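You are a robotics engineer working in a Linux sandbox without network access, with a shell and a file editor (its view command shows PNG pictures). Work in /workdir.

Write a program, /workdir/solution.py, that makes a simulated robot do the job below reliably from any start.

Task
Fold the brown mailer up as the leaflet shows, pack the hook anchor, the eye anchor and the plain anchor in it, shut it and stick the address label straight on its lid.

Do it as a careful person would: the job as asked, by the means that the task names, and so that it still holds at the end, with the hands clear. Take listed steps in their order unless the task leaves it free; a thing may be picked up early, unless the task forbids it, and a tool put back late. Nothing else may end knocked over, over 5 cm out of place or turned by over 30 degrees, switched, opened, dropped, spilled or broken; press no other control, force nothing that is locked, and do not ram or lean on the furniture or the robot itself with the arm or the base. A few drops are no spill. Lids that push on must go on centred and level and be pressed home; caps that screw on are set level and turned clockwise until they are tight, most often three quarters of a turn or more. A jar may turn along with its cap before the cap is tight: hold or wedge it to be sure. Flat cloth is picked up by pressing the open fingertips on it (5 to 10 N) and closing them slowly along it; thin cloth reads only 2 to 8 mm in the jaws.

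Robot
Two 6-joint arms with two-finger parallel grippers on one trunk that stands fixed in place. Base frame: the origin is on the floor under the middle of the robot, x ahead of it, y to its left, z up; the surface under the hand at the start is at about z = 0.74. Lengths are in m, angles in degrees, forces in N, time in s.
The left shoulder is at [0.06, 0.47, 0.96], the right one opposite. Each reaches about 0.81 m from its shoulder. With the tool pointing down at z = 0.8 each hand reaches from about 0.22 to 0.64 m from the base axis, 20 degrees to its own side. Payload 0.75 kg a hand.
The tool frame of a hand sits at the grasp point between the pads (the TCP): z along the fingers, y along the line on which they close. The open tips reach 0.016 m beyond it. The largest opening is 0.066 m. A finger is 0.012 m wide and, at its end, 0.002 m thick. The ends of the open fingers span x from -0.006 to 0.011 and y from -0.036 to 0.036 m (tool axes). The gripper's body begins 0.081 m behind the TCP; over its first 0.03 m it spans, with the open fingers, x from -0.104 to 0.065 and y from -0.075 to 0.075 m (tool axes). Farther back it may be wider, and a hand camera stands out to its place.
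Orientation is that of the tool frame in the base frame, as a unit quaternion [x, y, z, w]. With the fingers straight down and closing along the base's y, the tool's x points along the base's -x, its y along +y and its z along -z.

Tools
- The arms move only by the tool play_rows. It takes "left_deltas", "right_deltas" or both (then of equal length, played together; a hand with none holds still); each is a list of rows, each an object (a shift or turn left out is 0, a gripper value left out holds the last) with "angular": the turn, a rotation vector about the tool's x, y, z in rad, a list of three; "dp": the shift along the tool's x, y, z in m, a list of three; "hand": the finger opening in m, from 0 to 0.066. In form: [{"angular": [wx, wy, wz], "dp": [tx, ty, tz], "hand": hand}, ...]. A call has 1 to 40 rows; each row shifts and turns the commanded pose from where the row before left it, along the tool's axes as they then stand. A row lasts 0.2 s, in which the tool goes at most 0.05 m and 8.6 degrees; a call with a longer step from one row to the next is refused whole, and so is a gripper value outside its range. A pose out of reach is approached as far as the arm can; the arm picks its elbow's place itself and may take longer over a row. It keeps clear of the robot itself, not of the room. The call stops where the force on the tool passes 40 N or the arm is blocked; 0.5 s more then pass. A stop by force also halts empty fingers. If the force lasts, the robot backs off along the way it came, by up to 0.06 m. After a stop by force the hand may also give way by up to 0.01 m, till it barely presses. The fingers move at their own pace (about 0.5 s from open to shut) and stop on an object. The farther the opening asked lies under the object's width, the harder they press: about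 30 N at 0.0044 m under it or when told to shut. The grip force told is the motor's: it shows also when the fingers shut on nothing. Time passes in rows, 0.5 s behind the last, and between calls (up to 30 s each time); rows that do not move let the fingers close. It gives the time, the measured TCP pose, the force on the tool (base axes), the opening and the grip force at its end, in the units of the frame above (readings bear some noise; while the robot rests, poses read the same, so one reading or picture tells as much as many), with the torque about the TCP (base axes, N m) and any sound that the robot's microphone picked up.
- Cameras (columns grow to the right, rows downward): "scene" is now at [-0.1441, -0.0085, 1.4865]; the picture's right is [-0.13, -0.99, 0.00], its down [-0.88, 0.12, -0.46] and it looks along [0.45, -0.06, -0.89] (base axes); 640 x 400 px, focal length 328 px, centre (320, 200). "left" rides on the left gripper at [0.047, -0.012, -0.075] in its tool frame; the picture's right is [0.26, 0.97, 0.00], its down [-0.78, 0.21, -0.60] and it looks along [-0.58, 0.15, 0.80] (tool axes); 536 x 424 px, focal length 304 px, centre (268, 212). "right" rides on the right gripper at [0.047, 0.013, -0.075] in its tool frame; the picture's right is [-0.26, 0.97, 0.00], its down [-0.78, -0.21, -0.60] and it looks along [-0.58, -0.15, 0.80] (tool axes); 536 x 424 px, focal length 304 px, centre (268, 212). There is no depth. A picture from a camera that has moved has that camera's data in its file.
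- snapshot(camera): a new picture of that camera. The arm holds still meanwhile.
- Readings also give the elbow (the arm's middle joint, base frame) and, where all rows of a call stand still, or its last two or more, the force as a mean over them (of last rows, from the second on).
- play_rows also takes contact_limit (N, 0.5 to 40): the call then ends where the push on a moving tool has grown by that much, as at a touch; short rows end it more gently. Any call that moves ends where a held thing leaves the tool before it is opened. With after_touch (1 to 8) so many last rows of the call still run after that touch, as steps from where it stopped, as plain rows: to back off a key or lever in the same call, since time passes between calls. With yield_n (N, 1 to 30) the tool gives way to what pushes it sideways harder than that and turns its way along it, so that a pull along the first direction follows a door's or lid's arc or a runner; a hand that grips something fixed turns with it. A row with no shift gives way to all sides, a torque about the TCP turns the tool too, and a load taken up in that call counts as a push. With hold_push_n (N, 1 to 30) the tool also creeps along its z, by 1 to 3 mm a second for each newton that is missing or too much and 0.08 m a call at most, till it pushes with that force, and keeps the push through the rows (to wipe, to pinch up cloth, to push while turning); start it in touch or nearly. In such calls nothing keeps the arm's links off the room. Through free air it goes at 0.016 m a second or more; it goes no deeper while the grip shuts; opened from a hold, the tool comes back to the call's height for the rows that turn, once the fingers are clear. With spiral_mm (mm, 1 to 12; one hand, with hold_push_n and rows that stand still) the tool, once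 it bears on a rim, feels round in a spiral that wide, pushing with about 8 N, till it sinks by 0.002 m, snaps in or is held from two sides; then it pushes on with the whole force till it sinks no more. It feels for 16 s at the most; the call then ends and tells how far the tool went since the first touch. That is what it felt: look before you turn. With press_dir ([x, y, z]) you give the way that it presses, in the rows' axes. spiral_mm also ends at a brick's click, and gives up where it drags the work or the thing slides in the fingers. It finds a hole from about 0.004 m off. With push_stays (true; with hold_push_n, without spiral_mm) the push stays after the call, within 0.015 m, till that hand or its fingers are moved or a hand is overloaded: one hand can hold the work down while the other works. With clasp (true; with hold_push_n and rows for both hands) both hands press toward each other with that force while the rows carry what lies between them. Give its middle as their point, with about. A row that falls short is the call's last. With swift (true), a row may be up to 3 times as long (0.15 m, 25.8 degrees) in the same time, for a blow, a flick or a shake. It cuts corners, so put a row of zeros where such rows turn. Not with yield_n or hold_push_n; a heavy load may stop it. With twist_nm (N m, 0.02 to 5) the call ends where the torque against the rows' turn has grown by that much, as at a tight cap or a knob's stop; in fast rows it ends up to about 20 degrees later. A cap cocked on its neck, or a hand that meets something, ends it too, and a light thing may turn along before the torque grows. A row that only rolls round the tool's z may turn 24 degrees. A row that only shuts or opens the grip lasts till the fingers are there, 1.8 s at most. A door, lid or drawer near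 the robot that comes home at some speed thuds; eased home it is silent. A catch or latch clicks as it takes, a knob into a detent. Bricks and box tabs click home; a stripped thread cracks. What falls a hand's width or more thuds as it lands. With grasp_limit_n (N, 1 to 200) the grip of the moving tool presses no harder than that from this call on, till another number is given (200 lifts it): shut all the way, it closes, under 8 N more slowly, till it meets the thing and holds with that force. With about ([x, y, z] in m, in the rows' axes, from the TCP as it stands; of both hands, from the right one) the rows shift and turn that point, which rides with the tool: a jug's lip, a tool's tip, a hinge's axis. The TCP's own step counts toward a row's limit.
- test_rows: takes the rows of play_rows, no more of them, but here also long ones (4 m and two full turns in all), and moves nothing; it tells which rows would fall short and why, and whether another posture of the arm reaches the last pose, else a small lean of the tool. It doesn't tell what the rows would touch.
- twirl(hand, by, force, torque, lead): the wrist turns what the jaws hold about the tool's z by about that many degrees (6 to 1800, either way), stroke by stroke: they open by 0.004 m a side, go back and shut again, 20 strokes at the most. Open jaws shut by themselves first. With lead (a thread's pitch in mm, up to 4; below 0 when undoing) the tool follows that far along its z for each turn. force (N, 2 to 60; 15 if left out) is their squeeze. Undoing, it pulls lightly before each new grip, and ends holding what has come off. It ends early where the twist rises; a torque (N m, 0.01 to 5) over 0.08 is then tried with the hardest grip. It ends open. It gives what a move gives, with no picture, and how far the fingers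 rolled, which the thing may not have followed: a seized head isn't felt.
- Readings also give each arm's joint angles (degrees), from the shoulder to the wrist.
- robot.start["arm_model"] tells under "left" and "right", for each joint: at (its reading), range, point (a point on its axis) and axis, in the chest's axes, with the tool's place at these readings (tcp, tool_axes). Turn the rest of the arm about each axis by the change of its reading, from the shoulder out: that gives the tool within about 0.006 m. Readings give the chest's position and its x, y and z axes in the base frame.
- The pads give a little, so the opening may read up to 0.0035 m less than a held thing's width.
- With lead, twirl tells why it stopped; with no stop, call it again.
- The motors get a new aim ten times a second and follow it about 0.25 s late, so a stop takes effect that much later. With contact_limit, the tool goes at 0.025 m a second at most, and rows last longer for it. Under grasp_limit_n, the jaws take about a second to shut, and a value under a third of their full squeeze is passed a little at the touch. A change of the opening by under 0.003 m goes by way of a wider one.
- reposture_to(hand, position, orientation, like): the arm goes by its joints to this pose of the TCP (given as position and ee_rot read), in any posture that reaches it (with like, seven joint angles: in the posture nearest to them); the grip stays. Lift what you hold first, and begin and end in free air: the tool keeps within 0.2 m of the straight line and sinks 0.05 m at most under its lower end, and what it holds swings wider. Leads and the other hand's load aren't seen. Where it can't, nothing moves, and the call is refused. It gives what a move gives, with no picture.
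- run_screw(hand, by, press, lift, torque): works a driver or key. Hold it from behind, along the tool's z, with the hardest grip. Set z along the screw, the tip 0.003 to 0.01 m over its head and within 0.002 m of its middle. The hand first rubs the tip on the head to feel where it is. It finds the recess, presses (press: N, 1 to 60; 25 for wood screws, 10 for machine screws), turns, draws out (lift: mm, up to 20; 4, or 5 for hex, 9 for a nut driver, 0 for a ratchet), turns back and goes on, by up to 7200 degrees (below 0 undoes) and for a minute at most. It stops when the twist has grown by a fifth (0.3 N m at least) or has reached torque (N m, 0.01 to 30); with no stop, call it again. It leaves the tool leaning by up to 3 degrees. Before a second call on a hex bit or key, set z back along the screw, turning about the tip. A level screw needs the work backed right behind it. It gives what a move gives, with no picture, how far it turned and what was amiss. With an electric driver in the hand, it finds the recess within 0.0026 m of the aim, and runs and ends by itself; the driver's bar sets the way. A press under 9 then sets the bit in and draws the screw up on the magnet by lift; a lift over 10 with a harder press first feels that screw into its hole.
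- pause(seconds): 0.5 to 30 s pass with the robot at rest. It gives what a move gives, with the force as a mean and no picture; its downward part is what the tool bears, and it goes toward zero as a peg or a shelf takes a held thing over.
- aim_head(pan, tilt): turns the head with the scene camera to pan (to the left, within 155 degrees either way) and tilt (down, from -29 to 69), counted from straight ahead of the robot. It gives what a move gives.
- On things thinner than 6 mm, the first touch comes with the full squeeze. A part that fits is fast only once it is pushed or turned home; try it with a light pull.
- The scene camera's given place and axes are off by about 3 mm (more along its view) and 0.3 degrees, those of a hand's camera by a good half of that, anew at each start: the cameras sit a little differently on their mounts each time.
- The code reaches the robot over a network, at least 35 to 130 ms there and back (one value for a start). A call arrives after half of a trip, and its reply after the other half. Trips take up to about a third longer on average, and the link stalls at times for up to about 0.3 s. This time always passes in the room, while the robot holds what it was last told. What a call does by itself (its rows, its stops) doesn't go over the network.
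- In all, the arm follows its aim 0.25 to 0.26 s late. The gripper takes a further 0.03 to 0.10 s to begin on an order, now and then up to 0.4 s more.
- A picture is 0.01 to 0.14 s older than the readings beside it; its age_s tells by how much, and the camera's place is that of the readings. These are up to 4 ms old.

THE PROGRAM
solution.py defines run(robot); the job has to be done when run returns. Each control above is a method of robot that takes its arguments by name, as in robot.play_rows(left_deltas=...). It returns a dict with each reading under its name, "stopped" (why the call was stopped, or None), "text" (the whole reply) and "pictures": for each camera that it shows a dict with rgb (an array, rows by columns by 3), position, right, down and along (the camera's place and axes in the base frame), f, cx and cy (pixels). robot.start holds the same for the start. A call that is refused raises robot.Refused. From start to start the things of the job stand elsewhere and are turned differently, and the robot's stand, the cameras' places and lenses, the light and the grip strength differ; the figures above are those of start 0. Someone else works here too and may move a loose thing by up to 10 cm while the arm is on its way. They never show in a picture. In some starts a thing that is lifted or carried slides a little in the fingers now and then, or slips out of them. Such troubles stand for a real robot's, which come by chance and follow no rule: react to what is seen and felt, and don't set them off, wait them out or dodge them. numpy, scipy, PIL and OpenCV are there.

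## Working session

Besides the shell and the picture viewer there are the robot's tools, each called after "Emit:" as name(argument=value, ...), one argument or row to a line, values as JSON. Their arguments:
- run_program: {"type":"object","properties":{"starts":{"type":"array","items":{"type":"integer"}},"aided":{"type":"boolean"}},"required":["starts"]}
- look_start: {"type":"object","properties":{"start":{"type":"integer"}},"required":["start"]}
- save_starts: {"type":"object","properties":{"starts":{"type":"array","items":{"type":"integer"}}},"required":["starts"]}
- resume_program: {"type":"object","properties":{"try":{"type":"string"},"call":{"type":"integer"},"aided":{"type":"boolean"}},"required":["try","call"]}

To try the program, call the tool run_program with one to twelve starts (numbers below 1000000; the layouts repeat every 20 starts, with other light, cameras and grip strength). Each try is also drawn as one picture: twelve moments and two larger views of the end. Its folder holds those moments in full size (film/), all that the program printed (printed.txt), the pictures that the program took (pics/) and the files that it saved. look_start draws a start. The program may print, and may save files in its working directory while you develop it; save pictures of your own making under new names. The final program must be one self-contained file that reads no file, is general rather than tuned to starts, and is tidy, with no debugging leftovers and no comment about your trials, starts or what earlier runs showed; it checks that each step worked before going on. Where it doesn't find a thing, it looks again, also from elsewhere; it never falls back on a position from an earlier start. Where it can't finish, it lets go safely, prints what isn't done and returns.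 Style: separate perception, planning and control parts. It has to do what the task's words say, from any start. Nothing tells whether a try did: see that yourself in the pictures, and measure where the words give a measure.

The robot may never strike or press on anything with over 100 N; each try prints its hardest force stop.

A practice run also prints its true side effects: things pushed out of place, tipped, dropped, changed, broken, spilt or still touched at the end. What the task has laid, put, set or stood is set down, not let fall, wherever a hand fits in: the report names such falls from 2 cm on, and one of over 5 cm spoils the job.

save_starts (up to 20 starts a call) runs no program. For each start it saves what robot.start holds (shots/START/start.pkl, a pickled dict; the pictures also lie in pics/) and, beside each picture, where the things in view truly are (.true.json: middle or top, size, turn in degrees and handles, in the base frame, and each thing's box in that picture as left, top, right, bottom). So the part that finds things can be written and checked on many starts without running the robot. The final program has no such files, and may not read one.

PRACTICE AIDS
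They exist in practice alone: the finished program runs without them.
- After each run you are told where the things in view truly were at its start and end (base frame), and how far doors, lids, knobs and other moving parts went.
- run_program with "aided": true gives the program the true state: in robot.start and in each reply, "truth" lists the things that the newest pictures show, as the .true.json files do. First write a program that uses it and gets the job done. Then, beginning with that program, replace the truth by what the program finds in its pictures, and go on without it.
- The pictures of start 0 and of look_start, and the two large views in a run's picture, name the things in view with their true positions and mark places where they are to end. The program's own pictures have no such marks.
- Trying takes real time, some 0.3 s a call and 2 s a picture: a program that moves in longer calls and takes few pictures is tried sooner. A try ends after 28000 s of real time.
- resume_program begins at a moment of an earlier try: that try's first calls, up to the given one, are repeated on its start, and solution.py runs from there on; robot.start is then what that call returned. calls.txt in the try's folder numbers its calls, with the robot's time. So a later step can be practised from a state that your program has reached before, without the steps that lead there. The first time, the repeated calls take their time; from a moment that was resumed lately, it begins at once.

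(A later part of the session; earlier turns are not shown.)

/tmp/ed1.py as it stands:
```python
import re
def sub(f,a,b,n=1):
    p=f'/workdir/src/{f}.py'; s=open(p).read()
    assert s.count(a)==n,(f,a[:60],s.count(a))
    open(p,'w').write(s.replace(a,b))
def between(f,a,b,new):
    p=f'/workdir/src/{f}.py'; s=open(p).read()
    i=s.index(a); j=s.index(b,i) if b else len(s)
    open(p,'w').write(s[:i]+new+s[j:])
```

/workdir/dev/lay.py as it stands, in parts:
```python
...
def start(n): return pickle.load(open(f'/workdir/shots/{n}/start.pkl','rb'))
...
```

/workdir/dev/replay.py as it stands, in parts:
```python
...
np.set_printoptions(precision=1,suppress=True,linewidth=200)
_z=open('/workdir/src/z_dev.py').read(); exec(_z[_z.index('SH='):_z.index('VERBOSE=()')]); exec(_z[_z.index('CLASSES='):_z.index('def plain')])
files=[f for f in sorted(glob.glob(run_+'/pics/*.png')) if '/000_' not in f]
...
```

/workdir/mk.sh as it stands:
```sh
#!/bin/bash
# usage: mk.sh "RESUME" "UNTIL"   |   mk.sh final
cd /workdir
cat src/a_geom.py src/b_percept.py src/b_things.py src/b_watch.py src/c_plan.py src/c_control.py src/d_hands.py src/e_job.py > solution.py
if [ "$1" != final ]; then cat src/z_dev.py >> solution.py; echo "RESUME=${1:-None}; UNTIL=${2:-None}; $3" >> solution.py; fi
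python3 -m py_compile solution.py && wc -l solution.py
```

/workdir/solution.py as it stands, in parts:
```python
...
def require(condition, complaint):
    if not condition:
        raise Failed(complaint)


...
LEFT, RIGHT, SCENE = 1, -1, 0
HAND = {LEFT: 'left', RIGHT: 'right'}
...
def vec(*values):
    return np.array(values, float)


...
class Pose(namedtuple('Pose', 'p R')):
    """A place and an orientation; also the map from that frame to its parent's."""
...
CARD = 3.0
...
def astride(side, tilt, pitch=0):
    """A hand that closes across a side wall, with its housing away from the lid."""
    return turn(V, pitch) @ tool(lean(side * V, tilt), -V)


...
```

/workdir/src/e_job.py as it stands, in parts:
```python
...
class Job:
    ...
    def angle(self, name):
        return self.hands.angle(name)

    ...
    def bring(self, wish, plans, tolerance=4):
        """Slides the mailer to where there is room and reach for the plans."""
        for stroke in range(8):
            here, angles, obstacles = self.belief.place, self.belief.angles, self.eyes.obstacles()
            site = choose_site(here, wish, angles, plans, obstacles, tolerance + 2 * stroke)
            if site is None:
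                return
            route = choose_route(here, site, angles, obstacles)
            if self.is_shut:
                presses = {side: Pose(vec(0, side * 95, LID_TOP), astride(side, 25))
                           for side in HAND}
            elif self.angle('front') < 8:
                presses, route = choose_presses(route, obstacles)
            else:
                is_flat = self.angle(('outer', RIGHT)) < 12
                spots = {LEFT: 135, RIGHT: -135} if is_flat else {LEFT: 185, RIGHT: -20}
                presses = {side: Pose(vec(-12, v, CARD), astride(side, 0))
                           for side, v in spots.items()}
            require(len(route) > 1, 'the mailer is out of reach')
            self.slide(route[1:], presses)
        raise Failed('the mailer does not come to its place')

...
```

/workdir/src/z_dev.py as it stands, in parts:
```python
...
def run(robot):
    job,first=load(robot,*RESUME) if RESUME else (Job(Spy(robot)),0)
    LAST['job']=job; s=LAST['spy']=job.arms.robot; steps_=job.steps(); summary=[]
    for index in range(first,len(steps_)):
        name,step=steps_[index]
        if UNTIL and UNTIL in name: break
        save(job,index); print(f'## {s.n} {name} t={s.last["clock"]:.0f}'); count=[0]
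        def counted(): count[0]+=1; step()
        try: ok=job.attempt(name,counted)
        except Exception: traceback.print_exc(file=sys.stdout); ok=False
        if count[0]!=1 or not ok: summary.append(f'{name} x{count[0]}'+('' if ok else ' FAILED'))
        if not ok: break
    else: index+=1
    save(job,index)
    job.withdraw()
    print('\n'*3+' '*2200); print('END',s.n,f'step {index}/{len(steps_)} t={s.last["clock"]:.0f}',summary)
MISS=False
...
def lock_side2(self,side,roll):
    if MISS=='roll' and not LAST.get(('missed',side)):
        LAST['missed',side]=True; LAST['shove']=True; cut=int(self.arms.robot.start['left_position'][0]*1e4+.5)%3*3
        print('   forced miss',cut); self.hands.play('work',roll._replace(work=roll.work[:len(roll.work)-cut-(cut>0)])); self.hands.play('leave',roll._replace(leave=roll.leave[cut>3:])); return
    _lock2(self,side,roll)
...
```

```bash
cd /workdir; cat > /tmp/e.py <<'E'
exec(open('/tmp/ed1.py').read())
between('e_job','''            else:
                is_flat =''',"            require(len(route) > 1",'''            elif self.angle(('outer', RIGHT)) < 12:
                presses = {side: Pose(vec(-12, side * 135, CARD), astride(side, 0))
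                           for side in HAND}
            else:
                presses = {side: Pose(vec(-12, v, CARD), astride(side, 6))
                           for side, v in ((LEFT, 185), (RIGHT, -10))}
''')
s=open('/workdir/src/z_dev.py').read()
s=s.replace("LAST['shove']=True;","LAST['shove']=side==RIGHT and int(self.arms.robot.start['left_position'][1]*1e4+.5)%2;")
open('/workdir/src/z_dev.py','w').write(s)
E
python3 /tmp/e.py; sed -n '/def bring/,/def slide/p;/def roll_side/,/def lock_side/p' src/e_job.py; ./mk.sh None "'seat the sides'" "MISS='roll'; SPLIT={}"; sed -i "s/print('\\\\n'\*3+' '\*2200); /print(); /" solution.py; grep -n "print('END'" solution.py | cut -c1-60
```

```text
    def bring(self, wish, plans, tolerance=4):
        """Slides the mailer to where there is room and reach for the plans."""
        for stroke in range(8):
            here, angles, obstacles = self.belief.place, self.belief.angles, self.eyes.obstacles()
            site = choose_site(here, wish, angles, plans, obstacles, tolerance + 2 * stroke)
            if site is None:
                return
            route = choose_route(here, site, angles, obstacles)
            if self.is_shut:
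                presses = {side: Pose(vec(0, side * 95, LID_TOP), astride(side, 25))
                           for side in HAND}
            elif self.angle('front') < 8:
                presses, route = choose_presses(route, obstacles)
            elif self.angle(('outer', RIGHT)) < 12:
                presses = {side: Pose(vec(-12, side * 135, CARD), astride(side, 0))
                           for side in HAND}
            else:
                presses = {side: Pose(vec(-12, v, CARD), astride(side, 6))
                           for side, v in ((LEFT, 185), (RIGHT, -10))}
            require(len(route) > 1, 'the mailer is out of reach')
            self.slide(route[1:], presses)
        raise Failed('the mailer does not come to its place')

    def slide(self, route, presses):
    def roll_side(self, side):
        hands, hold = self.hands, plan_side_hold(side)
        outer, top, inner = creases = [(name, side) for name in ('outer', 'top', 'inner')]
        nip, scoop = plan_side_nip(side), plan_side_scoop(side)
        erect = [] if self.rolled else [plan_erect(side)]
        curls = [[(inner, angle, 8)] for angle in (65, 40, 15)]     # where a miss may leave it

        def rolling():
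            return plan_side_roll(side, *[self.belief.angles[crease] for crease in creases])

        if self.angle(outer) < 84:
            wish = {RIGHT: on_table(345, 40, 5), LEFT: on_table(350, -95, -5)}[side]
            flat = self.angle(outer) < 22
            plans = [nip, scoop, plan_side_roll(side)] if flat else [rolling()]
            self.bring(wish, [hold, *erect, *plans, plan_side_lock(side, 8)], 6 if flat else 40)
            if flat:
                self.nip(nip, inner)
            hands.hold(hold)
            for plan in erect:
                hands.hover(plan)
                hands.play('work', plan)
                self.expect(*[(wall, 86, 3) for wall in WALLS.values()])
            if flat:
                hands.approach(scoop)
                self.unsettle(outer)
                hands.play('work', scoop)
                hands.play('leave', scoop)
                self.expect((outer, 39, 10), (inner, 15, 6))
            hands.hover(plan_side_roll(side))
            self.eyes.look(side, *[] if flat else curls)
            require(self.belief.angles[outer] > 22, 'the side did not come up')
            roll = rolling()
            hands.play('near', roll)
            self.expect((outer, 51, 10), (top, 40, 4), (inner, 60, 12))
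            self.lock_side(side, roll)
            hands.release(hold)
            self.eyes.look(side, *[] if self.arms.clicks else curls)
            require(self.angle(outer) > 84, 'the side did not lock')
        self.expect((outer, 90, 0), (top, 82, 0), (inner, 98, 0),
                    *[(('ear', end, side), 90, 0) for end in WALLS])
        self.rolled.append(side)

    def lock_side(self, side, roll):
2823 solution.py
2800:    print(); print('END',s.n,f'step {index}/{len(steps_
```

```bash
cd /workdir; sed -i "s/' '\*2200/' '*2500/" src/z_dev.py; ./mk.sh None "'seat the sides'" "MISS='roll'; SPLIT={}"
```

```text
2823 solution.py
```

Emit:
run_program(
  starts=[524,529,544,555,541,546,553,557],
  aided=true,
)

```text
start 524: the program ran to its end; ended at 690 s after 270 calls; force stops 0; side effects: none; picture: runs/077_start524/film.png
truly, at the start (base frame, m): brown mailer middle [0.264, -0.036, 0.741], turned -83.0 degrees; hook anchor middle [0.346, -0.369, 0.755], turned -90.0 degrees; brown mailer inside top [0.268, -0.036, 0.743], turned -83.0 degrees; eye anchor middle [0.411, -0.369, 0.755], turned -90.0 degrees; plain anchor middle [0.477, -0.35, 0.756], turned -90.0 degrees; address label middle [0.406, 0.279, 0.815], turned -88.0 degrees; brown mailer back wall middle [0.349, -0.025, 0.741], turned to -0.0 degrees (shut 90.0, open 0.0); brown mailer left outer wall middle [0.248, 0.09, 0.741], turned to -0.0 degrees (shut 90.0, open 0.0); brown mailer left back ear middle [0.332, 0.093, 0.741], turned to 0.0 degrees (shut 90.0, open 0.0); brown mailer left wall top middle [0.244, 0.122, 0.741], turned to 0.0 degrees (shut 90.0, open 0.0); brown mailer lid middle [0.432, -0.015, 0.741], turned to -0.0 degrees (shut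 90.0, open 0.0); brown mailer left lid wing middle [0.419, 0.093, 0.741], turned to 0.0 degrees (shut 90.0, open 0.0); brown mailer right back ear middle [0.363, -0.144, 0.741], turned to 0.0 degrees (shut 90.0, open 0.0); brown mailer left inner wall middle [0.24, 0.154, 0.741], turned to 0.0 degrees (shut 90.0, open 0.0); brown mailer right outer wall middle [0.28, -0.163, 0.741], turned to -0.0 degrees (shut 90.0, open 0.0); brown mailer right wall top middle [0.284, -0.195, 0.741], turned to 0.0 degrees (shut 90.0, open 0.0)
truly, at the end (base frame, m): brown mailer middle [0.35, -0.084, 0.741], turned -83.0 degrees; hook anchor middle [0.346, -0.369, 0.755], turned -90.0 degrees; brown mailer inside top [0.354, -0.083, 0.743], turned -83.0 degrees; eye anchor middle [0.411, -0.369, 0.755], turned -90.0 degrees; plain anchor middle [0.477, -0.35, 0.756], turned -90.0 degrees; address label middle [0.406, 0.279, 0.815], turned -88.0 degrees; orange sample tray middle [0.41, -0.365, 0.748], turned -90.0 degrees; label feeder middle [0.449, 0.28, 0.777], turned -88.0 degrees; brown mailer right lid wing middle [0.428, -0.183, 0.855], turned to 0.3 degrees (shut 90.0, open 0.0); teal t-shirt middle [0.527, 0.469, 0.777]; brown mailer right wall top middle [0.363, -0.178, 0.8], turned to 80.2 degrees (shut 90.0, open 0.0); brown mailer right front ear middle [0.33, -0.182, 0.771], turned to 89.5 degrees (shut 90.0, open 0.0); brown mailer right outer wall middle [0.363, -0.181, 0.771], turned to 89.6 degrees (shut 90.0, open 0.0); blue shorts middle [0.532, -0.559, 0.772]; brown mailer right inner wall middle [0.362, -0.174, 0.772], turned to 99.0 degrees (shut 90.0, open 0.0); brown mailer right back ear middle [0.396, -0.174, 0.771], turned to 89.5 degrees (shut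 90.0, open 0.0)
truly, parts that move: brown mailer back wall turns from 90 (shut) to 0 (open) degrees: -0 at the start, -0.1 to 89.8 on the way, 86.1 at the end; brown mailer left outer wall turns from 90 (shut) to 0 (open) degrees: -0 at the start, -3.2 to 90.4 on the way, 89.6 at the end; brown mailer left back ear turns from 90 (shut) to 0 (open) degrees: 0 at the start, -23.4 to 150.5 on the way, 89.5 at the end; brown mailer left wall top turns from 90 (shut) to 0 (open) degrees: 0 at the start, -0.2 to 79.9 on the way, 79.4 at the end; brown mailer lid turns from 90 (shut) to 0 (open) degrees: -0 at the start, -0.1 to 1.6 on the way, 0.2 at the end; brown mailer left lid wing turns from 90 (shut) to 0 (open) degrees: 0 at the start, 0 to 0.2 on the way, 0.2 at the end; brown mailer right back ear turns from 90 (shut) to 0 (open) degrees: 0 at the start, -23.9 to 149.5 on the way, 89.5 at the end; brown mailer left inner wall turns from 90 (shut) to 0 (open) degrees: 0 at the start, 0 to 111.1 on the way, 99.8 at the end
                                                                                                                                                                                                                                                                                                                                                                                                                                                                                                                                                                                                                                                                                                                                                                                                                                                                                                                                                                                                                                                                                                                                                                                                                                                                                                                                                                                                           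                                                                                                                                                                                                                                                                                                                                                                                                                                                                                                                                                                                                                                                                                                                                                                                                                                                                                                                                                                                                                                                                                              
END 270 step 7/19 t=690 ['roll the side on the right x2', 'roll the side on the left x2']

start 529: the program ran to its end; ended at 715 s after 274 calls; force stops 0; side effects: none; picture: runs/077_start529/film.png
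truly, at the start (base frame, m): brown mailer middle [0.341, 0.05, 0.741], turned -73.0 degrees; hook anchor middle [0.396, -0.319, 0.755], turned -90.0 degrees; brown mailer inside top [0.345, 0.051, 0.743], turned -73.0 degrees; eye anchor middle [0.461, -0.319, 0.755], turned -90.0 degrees; plain anchor middle [0.527, -0.3, 0.756], turned -90.0 degrees; address label middle [0.469, 0.3, 0.815], turned -86.0 degrees; orange sample tray middle [0.46, -0.315, 0.748], turned -90.0 degrees; brown mailer right inner wall middle [0.395, -0.134, 0.741], turned to 0.0 degrees (shut 90.0, open 0.0); blue shorts middle [0.582, -0.509, 0.772]; brown mailer front wall middle [0.259, 0.026, 0.741], turned to 0.0 degrees (shut 90.0, open 0.0); brown mailer left front ear middle [0.226, 0.141, 0.741], turned to -0.0 degrees (shut 90.0, open 0.0); brown mailer left outer wall middle [0.305, 0.172, 0.741], turned to -0.0 degrees (shut 90.0, open 0.0); brown mailer right wall top middle [0.386, -0.103, 0.741], turned to 0.0 degrees (shut 90.0, open 0.0); brown mailer left wall top middle [0.295, 0.203, 0.741], turned to 0.0 degrees (shut 90.0, open 0.0); brown mailer left inner wall middle [0.286, 0.234, 0.741], turned to 0.0 degrees (shut 90.0, open 0.0); brown mailer back wall middle [0.423, 0.074, 0.741], turned to -0.0 degrees (shut 90.0, open 0.0)
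truly, at the end (base frame, m): brown mailer middle [0.369, -0.09, 0.741], turned -97.0 degrees; hook anchor middle [0.396, -0.319, 0.755], turned -90.0 degrees; brown mailer inside top [0.373, -0.091, 0.743], turned -97.0 degrees; eye anchor middle [0.461, -0.319, 0.755], turned -90.0 degrees; plain anchor middle [0.527, -0.3, 0.756], turned -90.0 degrees; address label middle [0.469, 0.3, 0.815], turned -86.0 degrees; brown mailer right lid wing middle [0.419, -0.206, 0.855], turned to 1.2 degrees (shut 90.0, open 0.0); orange sample tray middle [0.46, -0.315, 0.748], turned -90.0 degrees; label feeder middle [0.512, 0.303, 0.777], turned -86.0 degrees; brown mailer right wall top middle [0.357, -0.185, 0.8], turned to 79.7 degrees (shut 90.0, open 0.0); brown mailer right outer wall middle [0.357, -0.188, 0.771], turned to 89.6 degrees (shut 90.0, open 0.0); brown mailer right back ear middle [0.391, -0.189, 0.771], turned to 89.5 degrees (shut 90.0, open 0.0); brown mailer right inner wall middle [0.358, -0.181, 0.772], turned to 99.5 degrees (shut 90.0, open 0.0); brown mailer right front ear middle [0.324, -0.18, 0.771], turned to 89.5 degrees (shut 90.0, open 0.0); brown mailer tuck flap middle [0.439, -0.099, 0.934], turned to 0.1 degrees (shut 90.0, open 0.0); teal t-shirt middle [0.577, 0.519, 0.777]
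truly, parts that move: brown mailer right inner wall turns from 90 (shut) to 0 (open) degrees: 0 at the start, 0 to 109.9 on the way, 99.5 at the end; brown mailer front wall turns from 90 (shut) to 0 (open) degrees: 0 at the start, 0 to 145.8 on the way, 85.7 at the end; brown mailer left front ear turns from 90 (shut) to 0 (open) degrees: -0 at the start, -26.3 to 148.3 on the way, 89.5 at the end; brown mailer left outer wall turns from 90 (shut) to 0 (open) degrees: -0 at the start, -0.4 to 90.4 on the way, 90.4 at the end; brown mailer right wall top turns from 90 (shut) to 0 (open) degrees: 0 at the start, -0.1 to 80.5 on the way, 79.7 at the end; brown mailer left wall top turns from 90 (shut) to 0 (open) degrees: 0 at the start, -0.2 to 87.5 on the way, 79.7 at the end; brown mailer left inner wall turns from 90 (shut) to 0 (open) degrees: 0 at the start, 0 to 110 on the way, 99.5 at the end; brown mailer back wall turns from 90 (shut) to 0 (open) degrees: -0 at the start, -0.1 to 90.6 on the way, 85.7 at the end
                                                                                                                                                                                                                                                                                                                                                                                                                                                                                                                                                                                                                                                                                                                                                                                                                                                                                                                                                                                                                                                                                                                                                                                                                                                                                                                                                                                                                  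                                                                                                                                                                                                                                                                                                                                                                                                                                                                                                                                                                                                                                                                                                                                                                                                                                                                                                                                                                                                                                                                                       
END 274 step 7/19 t=715 ['roll the side on the right x2', 'roll the side on the left x2']

start 544: the program ran to its end; ended at 748 s after 281 calls; force stops 0; side effects: none; picture: runs/077_start544/film.png
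truly, at the start (base frame, m): brown mailer middle [0.264, -0.036, 0.741], turned -83.0 degrees; hook anchor middle [0.346, -0.369, 0.755], turned -90.0 degrees; brown mailer inside top [0.268, -0.036, 0.743], turned -83.0 degrees; eye anchor middle [0.411, -0.369, 0.755], turned -90.0 degrees; plain anchor middle [0.477, -0.35, 0.756], turned -90.0 degrees; address label middle [0.406, 0.279, 0.815], turned -88.0 degrees; brown mailer back wall middle [0.349, -0.025, 0.741], turned to -0.0 degrees (shut 90.0, open 0.0); brown mailer left outer wall middle [0.248, 0.09, 0.741], turned to -0.0 degrees (shut 90.0, open 0.0); brown mailer left back ear middle [0.332, 0.093, 0.741], turned to 0.0 degrees (shut 90.0, open 0.0); orange sample tray middle [0.41, -0.365, 0.748], turned -90.0 degrees; brown mailer left wall top middle [0.244, 0.122, 0.741], turned to 0.0 degrees (shut 90.0, open 0.0); brown mailer lid middle [0.432, -0.015, 0.741], turned to -0.0 degrees (shut 90.0, open 0.0); brown mailer right outer wall middle [0.28, -0.163, 0.741], turned to -0.0 degrees (shut 90.0, open 0.0); brown mailer right back ear middle [0.363, -0.144, 0.741], turned to 0.0 degrees (shut 90.0, open 0.0); brown mailer left lid wing middle [0.419, 0.093, 0.741], turned to 0.0 degrees (shut 90.0, open 0.0); brown mailer left inner wall middle [0.24, 0.154, 0.741], turned to 0.0 degrees (shut 90.0, open 0.0)
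truly, at the end (base frame, m): brown mailer middle [0.349, -0.083, 0.741], turned -84.0 degrees; hook anchor middle [0.346, -0.369, 0.755], turned -90.0 degrees; brown mailer inside top [0.353, -0.083, 0.743], turned -84.0 degrees; eye anchor middle [0.411, -0.369, 0.755], turned -90.0 degrees; plain anchor middle [0.477, -0.35, 0.756], turned -90.0 degrees; address label middle [0.406, 0.279, 0.815], turned -88.0 degrees; orange sample tray middle [0.41, -0.365, 0.748], turned -90.0 degrees; label feeder middle [0.449, 0.28, 0.777], turned -88.0 degrees; brown mailer right lid wing middle [0.422, -0.184, 0.855], turned to 9.4 degrees (shut 90.0, open 0.0); teal t-shirt middle [0.527, 0.469, 0.777]; brown mailer right wall top middle [0.359, -0.178, 0.8], turned to 79.4 degrees (shut 90.0, open 0.0); brown mailer right front ear middle [0.325, -0.181, 0.771], turned to 89.5 degrees (shut 90.0, open 0.0); blue shorts middle [0.532, -0.559, 0.772]; brown mailer right outer wall middle [0.359, -0.181, 0.771], turned to 89.6 degrees (shut 90.0, open 0.0); brown mailer right inner wall middle [0.358, -0.174, 0.772], turned to 99.8 degrees (shut 90.0, open 0.0); brown mailer right back ear middle [0.393, -0.174, 0.771], turned to 89.5 degrees (shut 90.0, open 0.0)
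truly, parts that move: brown mailer back wall turns from 90 (shut) to 0 (open) degrees: -0 at the start, -0.1 to 89.1 on the way, 85.1 at the end; brown mailer left outer wall turns from 90 (shut) to 0 (open) degrees: -0 at the start, -0.5 to 90.4 on the way, 89.6 at the end; brown mailer left back ear turns from 90 (shut) to 0 (open) degrees: 0 at the start, -17.7 to 151.2 on the way, 89.5 at the end; brown mailer left wall top turns from 90 (shut) to 0 (open) degrees: 0 at the start, -0.1 to 84.4 on the way, 79.5 at the end; brown mailer lid turns from 90 (shut) to 0 (open) degrees: -0 at the start, -0.3 to 1.6 on the way, 0.5 at the end; brown mailer right outer wall turns from 90 (shut) to 0 (open) degrees: -0 at the start, -0.2 to 90.4 on the way, 89.6 at the end; brown mailer right back ear turns from 90 (shut) to 0 (open) degrees: 0 at the start, -20.9 to 149.8 on the way, 89.5 at the end; brown mailer left lid wing turns from 90 (shut) to 0 (open) degrees: 0 at the start, 0 to 0.2 on the way, 0.1 at the end
                                                                                                                                                                                                                                                                                                                                                                                                                                                                                                                                                                                                                                                                                                                                                                                                                                                                                                                                                                                                                                                                                                                                                                                                                                                                                                                                                                                                                        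                                                                                                                                                                                                                                                                                                                                                                                                                                                                                                                                                                                                                                                                                                                                                                                                                                                                                                                                                                                                                                                                                 
END 281 step 7/19 t=748 ['roll the side on the right x2', 'roll the side on the left x2']

start 555: the program ran to its end; ended at 766 s after 294 calls; force stops 0; side effects: none; picture: runs/077_start555/film.png
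truly, at the start (base frame, m): brown mailer middle [0.32, -0.047, 0.741], turned -75.0 degrees; hook anchor middle [0.382, -0.371, 0.755], turned -89.0 degrees; brown mailer inside top [0.323, -0.046, 0.743], turned -75.0 degrees; eye anchor middle [0.447, -0.37, 0.755], turned -89.0 degrees; plain anchor middle [0.513, -0.351, 0.756], turned -89.0 degrees; address label middle [0.394, 0.27, 0.815], turned -88.0 degrees; brown mailer back wall middle [0.402, -0.025, 0.741], turned to -0.0 degrees (shut 90.0, open 0.0); brown mailer left back ear middle [0.37, 0.09, 0.741], turned to 0.0 degrees (shut 90.0, open 0.0); brown mailer left outer wall middle [0.287, 0.076, 0.741], turned to -0.0 degrees (shut 90.0, open 0.0); brown mailer left wall top middle [0.278, 0.107, 0.741], turned to 0.0 degrees (shut 90.0, open 0.0); brown mailer lid middle [0.483, -0.004, 0.741], turned to -0.0 degrees (shut 90.0, open 0.0); brown mailer left lid wing middle [0.456, 0.101, 0.741], turned to 0.0 degrees (shut 90.0, open 0.0); brown mailer front wall middle [0.237, -0.069, 0.741], turned to 0.0 degrees (shut 90.0, open 0.0); brown mailer left front ear middle [0.207, 0.047, 0.741], turned to -0.0 degrees (shut 90.0, open 0.0); brown mailer left inner wall middle [0.27, 0.138, 0.741], turned to 0.0 degrees (shut 90.0, open 0.0); brown mailer right back ear middle [0.432, -0.141, 0.741], turned to 0.0 degrees (shut 90.0, open 0.0)
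truly, at the end (base frame, m): brown mailer middle [0.348, -0.083, 0.741], turned -83.0 degrees; hook anchor middle [0.382, -0.371, 0.755], turned -89.0 degrees; brown mailer inside top [0.352, -0.083, 0.743], turned -83.0 degrees; eye anchor middle [0.447, -0.37, 0.755], turned -89.0 degrees; plain anchor middle [0.513, -0.351, 0.756], turned -89.0 degrees; address label middle [0.394, 0.27, 0.815], turned -88.0 degrees; orange sample tray middle [0.447, -0.367, 0.748], turned -89.0 degrees; brown mailer right lid wing middle [0.425, -0.183, 0.855], turned to 1.2 degrees (shut 90.0, open 0.0); label feeder middle [0.437, 0.271, 0.777], turned -88.0 degrees; brown mailer right wall top middle [0.359, -0.178, 0.8], turned to 79.5 degrees (shut 90.0, open 0.0); brown mailer right front ear middle [0.325, -0.181, 0.771], turned to 89.5 degrees (shut 90.0, open 0.0); brown mailer right outer wall middle [0.359, -0.181, 0.771], turned to 89.6 degrees (shut 90.0, open 0.0); teal t-shirt middle [0.577, 0.469, 0.777]; brown mailer right inner wall middle [0.358, -0.174, 0.772], turned to 99.7 degrees (shut 90.0, open 0.0); brown mailer right back ear middle [0.392, -0.174, 0.771], turned to 89.5 degrees (shut 90.0, open 0.0); brown mailer tuck flap middle [0.419, -0.075, 0.934], turned to -0.0 degrees (shut 90.0, open 0.0)
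truly, parts that move: brown mailer back wall turns from 90 (shut) to 0 (open) degrees: -0 at the start, -0.1 to 89.4 on the way, 85.3 at the end; brown mailer left back ear turns from 90 (shut) to 0 (open) degrees: 0 at the start, -13.1 to 150.7 on the way, 89.5 at the end; brown mailer left outer wall turns from 90 (shut) to 0 (open) degrees: -0 at the start, -0.2 to 90.4 on the way, 89.6 at the end; brown mailer left wall top turns from 90 (shut) to 0 (open) degrees: 0 at the start, -0.3 to 94.3 on the way, 79.4 at the end; brown mailer lid turns from 90 (shut) to 0 (open) degrees: -0 at the start, -0.1 to 1.4 on the way, 0.3 at the end; brown mailer left lid wing turns from 90 (shut) to 0 (open) degrees: 0 at the start, -0.1 to 0.2 on the way, -0.1 at the end; brown mailer front wall turns from 90 (shut) to 0 (open) degrees: 0 at the start, 0 to 145.1 on the way, 85.1 at the end; brown mailer left front ear turns from 90 (shut) to 0 (open) degrees: -0 at the start, -24.5 to 146.5 on the way, 89.5 at the end
                                                                                                                                                                                                                                                                                                                                                                                                                                                                                                                                                                                                                                                                                                                                                                                                                                                                                                                                                                                                                                                                                                                                                                                                                                                                                                                                                                                                                            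                                                                                                                                                                                                                                                                                                                                                                                                                                                                                                                                                                                                                                                                                                                                                                                                                                                                                                                                                                                                                                                                             
END 294 step 7/19 t=766 ['roll the side on the right x2', 'roll the side on the left x2']

start 541: the program ran to its end; ended at 700 s after 267 calls; force stops 0; side effects: none; picture: runs/077_start541/film.png
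truly, at the start (base frame, m): brown mailer middle [0.25, -0.057, 0.741], turned -83.0 degrees; hook anchor middle [0.346, -0.369, 0.755], turned -90.0 degrees; brown mailer inside top [0.254, -0.057, 0.743], turned -83.0 degrees; eye anchor middle [0.411, -0.369, 0.755], turned -90.0 degrees; plain anchor middle [0.477, -0.35, 0.756], turned -90.0 degrees; address label middle [0.419, 0.263, 0.815], turned -95.0 degrees; brown mailer back wall middle [0.335, -0.047, 0.741], turned to -0.0 degrees (shut 90.0, open 0.0); brown mailer left back ear middle [0.319, 0.072, 0.741], turned to 0.0 degrees (shut 90.0, open 0.0); brown mailer left outer wall middle [0.235, 0.069, 0.741], turned to -0.0 degrees (shut 90.0, open 0.0); brown mailer left wall top middle [0.231, 0.101, 0.741], turned to 0.0 degrees (shut 90.0, open 0.0); brown mailer lid middle [0.418, -0.037, 0.741], turned to -0.0 degrees (shut 90.0, open 0.0); brown mailer left lid wing middle [0.406, 0.07, 0.741], turned to 0.0 degrees (shut 90.0, open 0.0); brown mailer left inner wall middle [0.227, 0.133, 0.741], turned to 0.0 degrees (shut 90.0, open 0.0); brown mailer right back ear middle [0.348, -0.166, 0.741], turned to 0.0 degrees (shut 90.0, open 0.0); brown mailer right outer wall middle [0.265, -0.184, 0.741], turned to -0.0 degrees (shut 90.0, open 0.0); brown mailer right lid wing middle [0.432, -0.145, 0.741], turned to 0.0 degrees (shut 90.0, open 0.0)
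truly, at the end (base frame, m): brown mailer middle [0.345, -0.116, 0.741], turned -99.0 degrees; hook anchor middle [0.346, -0.369, 0.755], turned -90.0 degrees; brown mailer inside top [0.349, -0.116, 0.743], turned -99.0 degrees; eye anchor middle [0.411, -0.369, 0.755], turned -90.0 degrees; plain anchor middle [0.477, -0.35, 0.756], turned -90.0 degrees; address label middle [0.419, 0.263, 0.815], turned -95.0 degrees; brown mailer right lid wing middle [0.392, -0.232, 0.855], turned to 0.7 degrees (shut 90.0, open 0.0); orange sample tray middle [0.41, -0.365, 0.748], turned -90.0 degrees; brown mailer right wall top middle [0.331, -0.21, 0.8], turned to 80.2 degrees (shut 90.0, open 0.0); teal t-shirt middle [0.527, 0.469, 0.777]; brown mailer tuck flap middle [0.414, -0.126, 0.934], turned to 0.2 degrees (shut 90.0, open 0.0); label feeder middle [0.462, 0.259, 0.777], turned -95.0 degrees; brown mailer right back ear middle [0.364, -0.215, 0.771], turned to 89.5 degrees (shut 90.0, open 0.0); brown mailer right outer wall middle [0.33, -0.213, 0.771], turned to 89.6 degrees (shut 90.0, open 0.0); brown mailer right inner wall middle [0.331, -0.206, 0.772], turned to 99.0 degrees (shut 90.0, open 0.0); brown mailer right front ear middle [0.298, -0.204, 0.771], turned to 89.5 degrees (shut 90.0, open 0.0)
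truly, parts that move: brown mailer back wall turns from 90 (shut) to 0 (open) degrees: -0 at the start, -0 to 89.7 on the way, 86 at the end; brown mailer left back ear turns from 90 (shut) to 0 (open) degrees: 0 at the start, -24.9 to 153.7 on the way, 90 at the end; brown mailer left outer wall turns from 90 (shut) to 0 (open) degrees: -0 at the start, -3.4 to 90.5 on the way, 90.4 at the end; brown mailer left wall top turns from 90 (shut) to 0 (open) degrees: 0 at the start, -0.1 to 83.9 on the way, 79.5 at the end; brown mailer lid turns from 90 (shut) to 0 (open) degrees: -0 at the start, -0.3 to 1.5 on the way, 0.5 at the end; brown mailer left lid wing turns from 90 (shut) to 0 (open) degrees: 0 at the start, -0.1 to 0.2 on the way, 0.2 at the end; brown mailer left inner wall turns from 90 (shut) to 0 (open) degrees: 0 at the start, 0 to 110.1 on the way, 99.7 at the end; brown mailer right back ear turns from 90 (shut) to 0 (open) degrees: 0 at the start, -25.7 to 152.2 on the way, 89.5 at the end
                                                                                                                                                                                                                                                                                                                                                                                                                                                                                                                                                                                                                                                                                                                                                                                                                                                                                                                                                                                                                                                                                                                                                                                                                                                                                                                                                                                                                               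                                                                                                                                                                                                                                                                                                                                                                                                                                                                                                                                                                                                                                                                                                                                                                                                                                                                                                                                                                                                                                                                          
END 267 step 7/19 t=700 ['roll the side on the right x2', 'roll the side on the left x2']

start 546: the program ran to its end; ended at 711 s after 273 calls; force stops 0; side effects: none; picture: runs/077_start546/film.png
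truly, at the start (base frame, m): brown mailer middle [0.348, 0.049, 0.741], turned -81.0 degrees; hook anchor middle [0.396, -0.319, 0.755], turned -90.0 degrees; brown mailer inside top [0.352, 0.05, 0.743], turned -81.0 degrees; eye anchor middle [0.461, -0.319, 0.755], turned -90.0 degrees; plain anchor middle [0.527, -0.3, 0.756], turned -90.0 degrees; address label middle [0.434, 0.255, 0.815], turned -65.0 degrees; brown mailer back wall middle [0.433, 0.062, 0.741], turned to -0.0 degrees (shut 90.0, open 0.0); brown mailer front wall middle [0.264, 0.036, 0.741], turned to 0.0 degrees (shut 90.0, open 0.0); brown mailer right outer wall middle [0.368, -0.077, 0.741], turned to -0.0 degrees (shut 90.0, open 0.0); brown mailer left outer wall middle [0.329, 0.175, 0.741], turned to -0.0 degrees (shut 90.0, open 0.0); brown mailer right back ear middle [0.45, -0.056, 0.741], turned to 0.0 degrees (shut 90.0, open 0.0); brown mailer right front ear middle [0.283, -0.082, 0.741], turned to -0.0 degrees (shut 90.0, open 0.0); brown mailer left back ear middle [0.413, 0.18, 0.741], turned to 0.0 degrees (shut 90.0, open 0.0); brown mailer left front ear middle [0.247, 0.155, 0.741], turned to -0.0 degrees (shut 90.0, open 0.0); brown mailer right wall top middle [0.373, -0.109, 0.741], turned to 0.0 degrees (shut 90.0, open 0.0); brown mailer left wall top middle [0.324, 0.207, 0.741], turned to 0.0 degrees (shut 90.0, open 0.0)
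truly, at the end (base frame, m): brown mailer middle [0.338, -0.105, 0.741], turned -93.0 degrees; hook anchor middle [0.396, -0.319, 0.755], turned -90.0 degrees; brown mailer inside top [0.342, -0.105, 0.743], turned -93.0 degrees; eye anchor middle [0.461, -0.319, 0.755], turned -90.0 degrees; plain anchor middle [0.527, -0.3, 0.756], turned -90.0 degrees; address label middle [0.434, 0.255, 0.815], turned -65.0 degrees; brown mailer right lid wing middle [0.393, -0.217, 0.855], turned to 0.5 degrees (shut 90.0, open 0.0); brown mailer right wall top middle [0.332, -0.2, 0.8], turned to 80.3 degrees (shut 90.0, open 0.0); label feeder middle [0.473, 0.273, 0.777], turned -65.0 degrees; orange sample tray middle [0.46, -0.315, 0.748], turned -90.0 degrees; brown mailer tuck flap middle [0.403, -0.109, 0.934], turned to -0.0 degrees (shut 90.0, open 0.0); brown mailer right outer wall middle [0.332, -0.204, 0.771], turned to 89.6 degrees (shut 90.0, open 0.0); brown mailer right back ear middle [0.365, -0.202, 0.77], turned to 89.5 degrees (shut 90.0, open 0.0); brown mailer right inner wall middle [0.333, -0.196, 0.772], turned to 98.9 degrees (shut 90.0, open 0.0); brown mailer right front ear middle [0.299, -0.198, 0.771], turned to 89.5 degrees (shut 90.0, open 0.0); brown mailer lid middle [0.4, -0.109, 0.854], turned to 0.3 degrees (shut 90.0, open 0.0)
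truly, parts that move: brown mailer back wall turns from 90 (shut) to 0 (open) degrees: -0 at the start, -0 to 91.9 on the way, 87.1 at the end; brown mailer front wall turns from 90 (shut) to 0 (open) degrees: 0 at the start, 0 to 146.8 on the way, 86.1 at the end; brown mailer right outer wall turns from 90 (shut) to 0 (open) degrees: -0 at the start, -0.2 to 90.4 on the way, 89.6 at the end; brown mailer left outer wall turns from 90 (shut) to 0 (open) degrees: -0 at the start, -2.8 to 90.4 on the way, 90.4 at the end; brown mailer right back ear turns from 90 (shut) to 0 (open) degrees: 0 at the start, -24.8 to 150.9 on the way, 89.5 at the end; brown mailer right front ear turns from 90 (shut) to 0 (open) degrees: -0 at the start, -25 to 150.2 on the way, 89.5 at the end; brown mailer left back ear turns from 90 (shut) to 0 (open) degrees: 0 at the start, -23.8 to 150.3 on the way, 90 at the end; brown mailer left front ear turns from 90 (shut) to 0 (open) degrees: -0 at the start, -27.9 to 149.7 on the way, 89.5 at the end
                                                                                                                                                                                                                                                                                                                                                                                                                                                                                                                                                                                                                                                                                                                                                                                                                                                                                                                                                                                                                                                                                                                                                                                                                                                                                                                                                                                                          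                                                                                                                                                                                                                                                                                                                                                                                                                                                                                                                                                                                                                                                                                                                                                                                                                                                                                                                                                                                                                                                                                               
END 273 step 7/19 t=711 ['roll the side on the right x2', 'roll the side on the left x2']

start 553: the program ran to its end; ended at 746 s after 281 calls; force stops 0; side effects: none; picture: runs/077_start553/film.png
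truly, at the start (base frame, m): brown mailer middle [0.346, -0.023, 0.741], turned -105.0 degrees; hook anchor middle [0.396, -0.319, 0.755], turned -90.0 degrees; brown mailer inside top [0.35, -0.024, 0.743], turned -105.0 degrees; eye anchor middle [0.461, -0.319, 0.755], turned -90.0 degrees; plain anchor middle [0.527, -0.3, 0.756], turned -90.0 degrees; address label middle [0.46, 0.323, 0.815], turned -117.0 degrees; brown mailer right inner wall middle [0.295, -0.207, 0.741], turned to 0.0 degrees (shut 90.0, open 0.0); brown mailer right wall top middle [0.303, -0.177, 0.741], turned to 0.0 degrees (shut 90.0, open 0.0); brown mailer right back ear middle [0.395, -0.161, 0.741], turned to 0.0 degrees (shut 90.0, open 0.0); brown mailer right outer wall middle [0.312, -0.145, 0.741], turned to -0.0 degrees (shut 90.0, open 0.0); orange sample tray middle [0.46, -0.315, 0.748], turned -90.0 degrees; brown mailer right lid wing middle [0.481, -0.172, 0.741], turned to 0.0 degrees (shut 90.0, open 0.0); brown mailer right front ear middle [0.233, -0.116, 0.741], turned to -0.0 degrees (shut 90.0, open 0.0); brown mailer front wall middle [0.264, 0.0, 0.741], turned to 0.0 degrees (shut 90.0, open 0.0); brown mailer left front ear middle [0.297, 0.115, 0.741], turned to -0.0 degrees (shut 90.0, open 0.0); brown mailer back wall middle [0.428, -0.045, 0.741], turned to -0.0 degrees (shut 90.0, open 0.0)
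truly, at the end (base frame, m): brown mailer middle [0.364, -0.088, 0.741], turned -97.0 degrees; hook anchor middle [0.396, -0.319, 0.755], turned -90.0 degrees; brown mailer inside top [0.368, -0.089, 0.743], turned -97.0 degrees; eye anchor middle [0.461, -0.319, 0.755], turned -90.0 degrees; plain anchor middle [0.527, -0.3, 0.756], turned -90.0 degrees; address label middle [0.46, 0.323, 0.815], turned -117.0 degrees; brown mailer right lid wing middle [0.416, -0.204, 0.855], turned to 0.5 degrees (shut 90.0, open 0.0); label feeder middle [0.498, 0.304, 0.777], turned -117.0 degrees; orange sample tray middle [0.46, -0.315, 0.748], turned -90.0 degrees; brown mailer right wall top middle [0.352, -0.183, 0.8], turned to 78.7 degrees (shut 90.0, open 0.0); brown mailer right outer wall middle [0.351, -0.186, 0.771], turned to 89.6 degrees (shut 90.0, open 0.0); brown mailer right back ear middle [0.386, -0.187, 0.771], turned to 89.5 degrees (shut 90.0, open 0.0); brown mailer right inner wall middle [0.352, -0.179, 0.772], turned to 100.5 degrees (shut 90.0, open 0.0); brown mailer right front ear middle [0.318, -0.178, 0.771], turned to 89.5 degrees (shut 90.0, open 0.0); brown mailer tuck flap middle [0.437, -0.098, 0.934], turned to -0.0 degrees (shut 90.0, open 0.0); teal t-shirt middle [0.577, 0.519, 0.777]
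truly, parts that move: brown mailer right inner wall turns from 90 (shut) to 0 (open) degrees: 0 at the start, 0 to 111 on the way, 100.5 at the end; brown mailer right wall top turns from 90 (shut) to 0 (open) degrees: 0 at the start, 0 to 80 on the way, 78.7 at the end; brown mailer right back ear turns from 90 (shut) to 0 (open) degrees: 0 at the start, -18.6 to 151.1 on the way, 89.5 at the end; brown mailer right outer wall turns from 90 (shut) to 0 (open) degrees: -0 at the start, -0.2 to 90.4 on the way, 89.6 at the end; brown mailer right lid wing turns from 90 (shut) to 0 (open) degrees: 0 at the start, 0 to 1.5 on the way, 0.5 at the end; brown mailer right front ear turns from 90 (shut) to 0 (open) degrees: -0 at the start, -18.6 to 150.7 on the way, 89.5 at the end; brown mailer front wall turns from 90 (shut) to 0 (open) degrees: 0 at the start, 0 to 144.6 on the way, 84.9 at the end; brown mailer left front ear turns from 90 (shut) to 0 (open) degrees: -0 at the start, -23 to 154 on the way, 90 at the end
                                                                                                                                                                                                                                                                                                                                                                                                                                                                                                                                                                                                                                                                                                                                                                                                                                                                                                                                                                                                                                                                                                                                                                                                                                                                                                                                                                                                                    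                                                                                                                                                                                                                                                                                                                                                                                                                                                                                                                                                                                                                                                                                                                                                                                                                                                                                                                                                                                                                                                                                     
END 281 step 7/19 t=746 ['roll the side on the right x2', 'roll the side on the left x2']

start 557: the program ran to its end; ended at 735 s after 279 calls; force stops 0; side effects: none; picture: runs/077_start557/film.png
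truly, at the start (base frame, m): brown mailer middle [0.291, -0.071, 0.741], turned -81.0 degrees; hook anchor middle [0.418, -0.313, 0.755], turned -93.0 degrees; brown mailer inside top [0.295, -0.071, 0.743], turned -81.0 degrees; eye anchor middle [0.482, -0.317, 0.755], turned -94.0 degrees; plain anchor middle [0.549, -0.302, 0.756], turned -93.0 degrees; address label middle [0.414, 0.286, 0.815], turned -103.0 degrees; brown mailer left back ear middle [0.355, 0.06, 0.741], turned to 0.0 degrees (shut 90.0, open 0.0); brown mailer left outer wall middle [0.271, 0.055, 0.741], turned to -0.0 degrees (shut 90.0, open 0.0); brown mailer back wall middle [0.375, -0.058, 0.741], turned to -0.0 degrees (shut 90.0, open 0.0); brown mailer left lid wing middle [0.442, 0.062, 0.741], turned to 0.0 degrees (shut 90.0, open 0.0); brown mailer left wall top middle [0.266, 0.087, 0.741], turned to 0.0 degrees (shut 90.0, open 0.0); brown mailer lid middle [0.458, -0.045, 0.741], turned to -0.0 degrees (shut 90.0, open 0.0); brown mailer left inner wall middle [0.26, 0.118, 0.741], turned to 0.0 degrees (shut 90.0, open 0.0); brown mailer right inner wall middle [0.321, -0.261, 0.741], turned to 0.0 degrees (shut 90.0, open 0.0); brown mailer right wall top middle [0.316, -0.229, 0.741], turned to 0.0 degrees (shut 90.0, open 0.0); brown mailer right outer wall middle [0.311, -0.197, 0.741], turned to -0.0 degrees (shut 90.0, open 0.0)
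truly, at the end (base frame, m): brown mailer middle [0.351, -0.107, 0.741], turned -89.0 degrees; hook anchor middle [0.418, -0.313, 0.755], turned -93.0 degrees; brown mailer inside top [0.355, -0.107, 0.743], turned -89.0 degrees; eye anchor middle [0.483, -0.317, 0.755], turned -94.0 degrees; plain anchor middle [0.55, -0.303, 0.756], turned -94.0 degrees; address label middle [0.414, 0.286, 0.815], turned -103.0 degrees; brown mailer right lid wing middle [0.416, -0.214, 0.855], turned to 0.3 degrees (shut 90.0, open 0.0); label feeder middle [0.456, 0.276, 0.777], turned -103.0 degrees; brown mailer right wall top middle [0.354, -0.202, 0.8], turned to 81.1 degrees (shut 90.0, open 0.0); teal t-shirt middle [0.527, 0.469, 0.777]; brown mailer right outer wall middle [0.354, -0.206, 0.771], turned to 89.5 degrees (shut 90.0, open 0.0); brown mailer right front ear middle [0.32, -0.203, 0.771], turned to 89.5 degrees (shut 90.0, open 0.0); orange sample tray middle [0.483, -0.313, 0.748], turned -94.0 degrees; brown mailer right inner wall middle [0.354, -0.199, 0.772], turned to 98.1 degrees (shut 90.0, open 0.0); brown mailer right back ear middle [0.387, -0.201, 0.771], turned to 89.5 degrees (shut 90.0, open 0.0); brown mailer tuck flap middle [0.418, -0.105, 0.934], turned to 0.0 degrees (shut 90.0, open 0.0)
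truly, parts that move: brown mailer left back ear turns from 90 (shut) to 0 (open) degrees: 0 at the start, -24.5 to 153.1 on the way, 89.5 at the end; brown mailer left outer wall turns from 90 (shut) to 0 (open) degrees: -0 at the start, -3.9 to 90.4 on the way, 89.6 at the end; brown mailer back wall turns from 90 (shut) to 0 (open) degrees: -0 at the start, -0.1 to 89.2 on the way, 86.8 at the end; brown mailer left lid wing turns from 90 (shut) to 0 (open) degrees: 0 at the start, 0 to 0.3 on the way, 0.2 at the end; brown mailer left wall top turns from 90 (shut) to 0 (open) degrees: 0 at the start, -0.1 to 97.4 on the way, 80.3 at the end; brown mailer lid turns from 90 (shut) to 0 (open) degrees: -0 at the start, -0.2 to 1.6 on the way, 0.3 at the end; brown mailer left inner wall turns from 90 (shut) to 0 (open) degrees: 0 at the start, 0 to 110.3 on the way, 98.9 at the end; brown mailer right inner wall turns from 90 (shut) to 0 (open) degrees: 0 at the start, -0.1 to 109.9 on the way, 98.1 at the end
                                                                                                                                                                                                                                                                                                                                                                                                                                                                                                                                                                                                                                                                                                                                                                                                                                                                                                                                                                                                                                                                                                                                                                                                                                                                                                                                                                                                                           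                                                                                                                                                                                                                                                                                                                                                                                                                                                                                                                                                                                                                                                                                                                                                                                                                                                                                                                                                                                                                                                                              
END 279 step 7/19 t=735 ['roll the side on the right x2', 'roll the side on the left x2']
```

```bash
cd /workdir; ./mk.sh final; awk 'length>100' solution.py | wc -l; python3 -m pyflakes solution.py 2>/dev/null; cp solution.py old/final_078.py; rm -rf old/src_078; cp -r src old/src_078; grep -c "site (" runs/077*/printed.txt | tr '\n' ' '
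```

```text
2618 solution.py
0
runs/077_start524/printed.txt:4 runs/077_start529/printed.txt:4 runs/077_start541/printed.txt:4 runs/077_start544/printed.txt:5 runs/077_start546/printed.txt:5 runs/077_start553/printed.txt:5 runs/077_start555/printed.txt:6 runs/077_start557/printed.txt:5 
```

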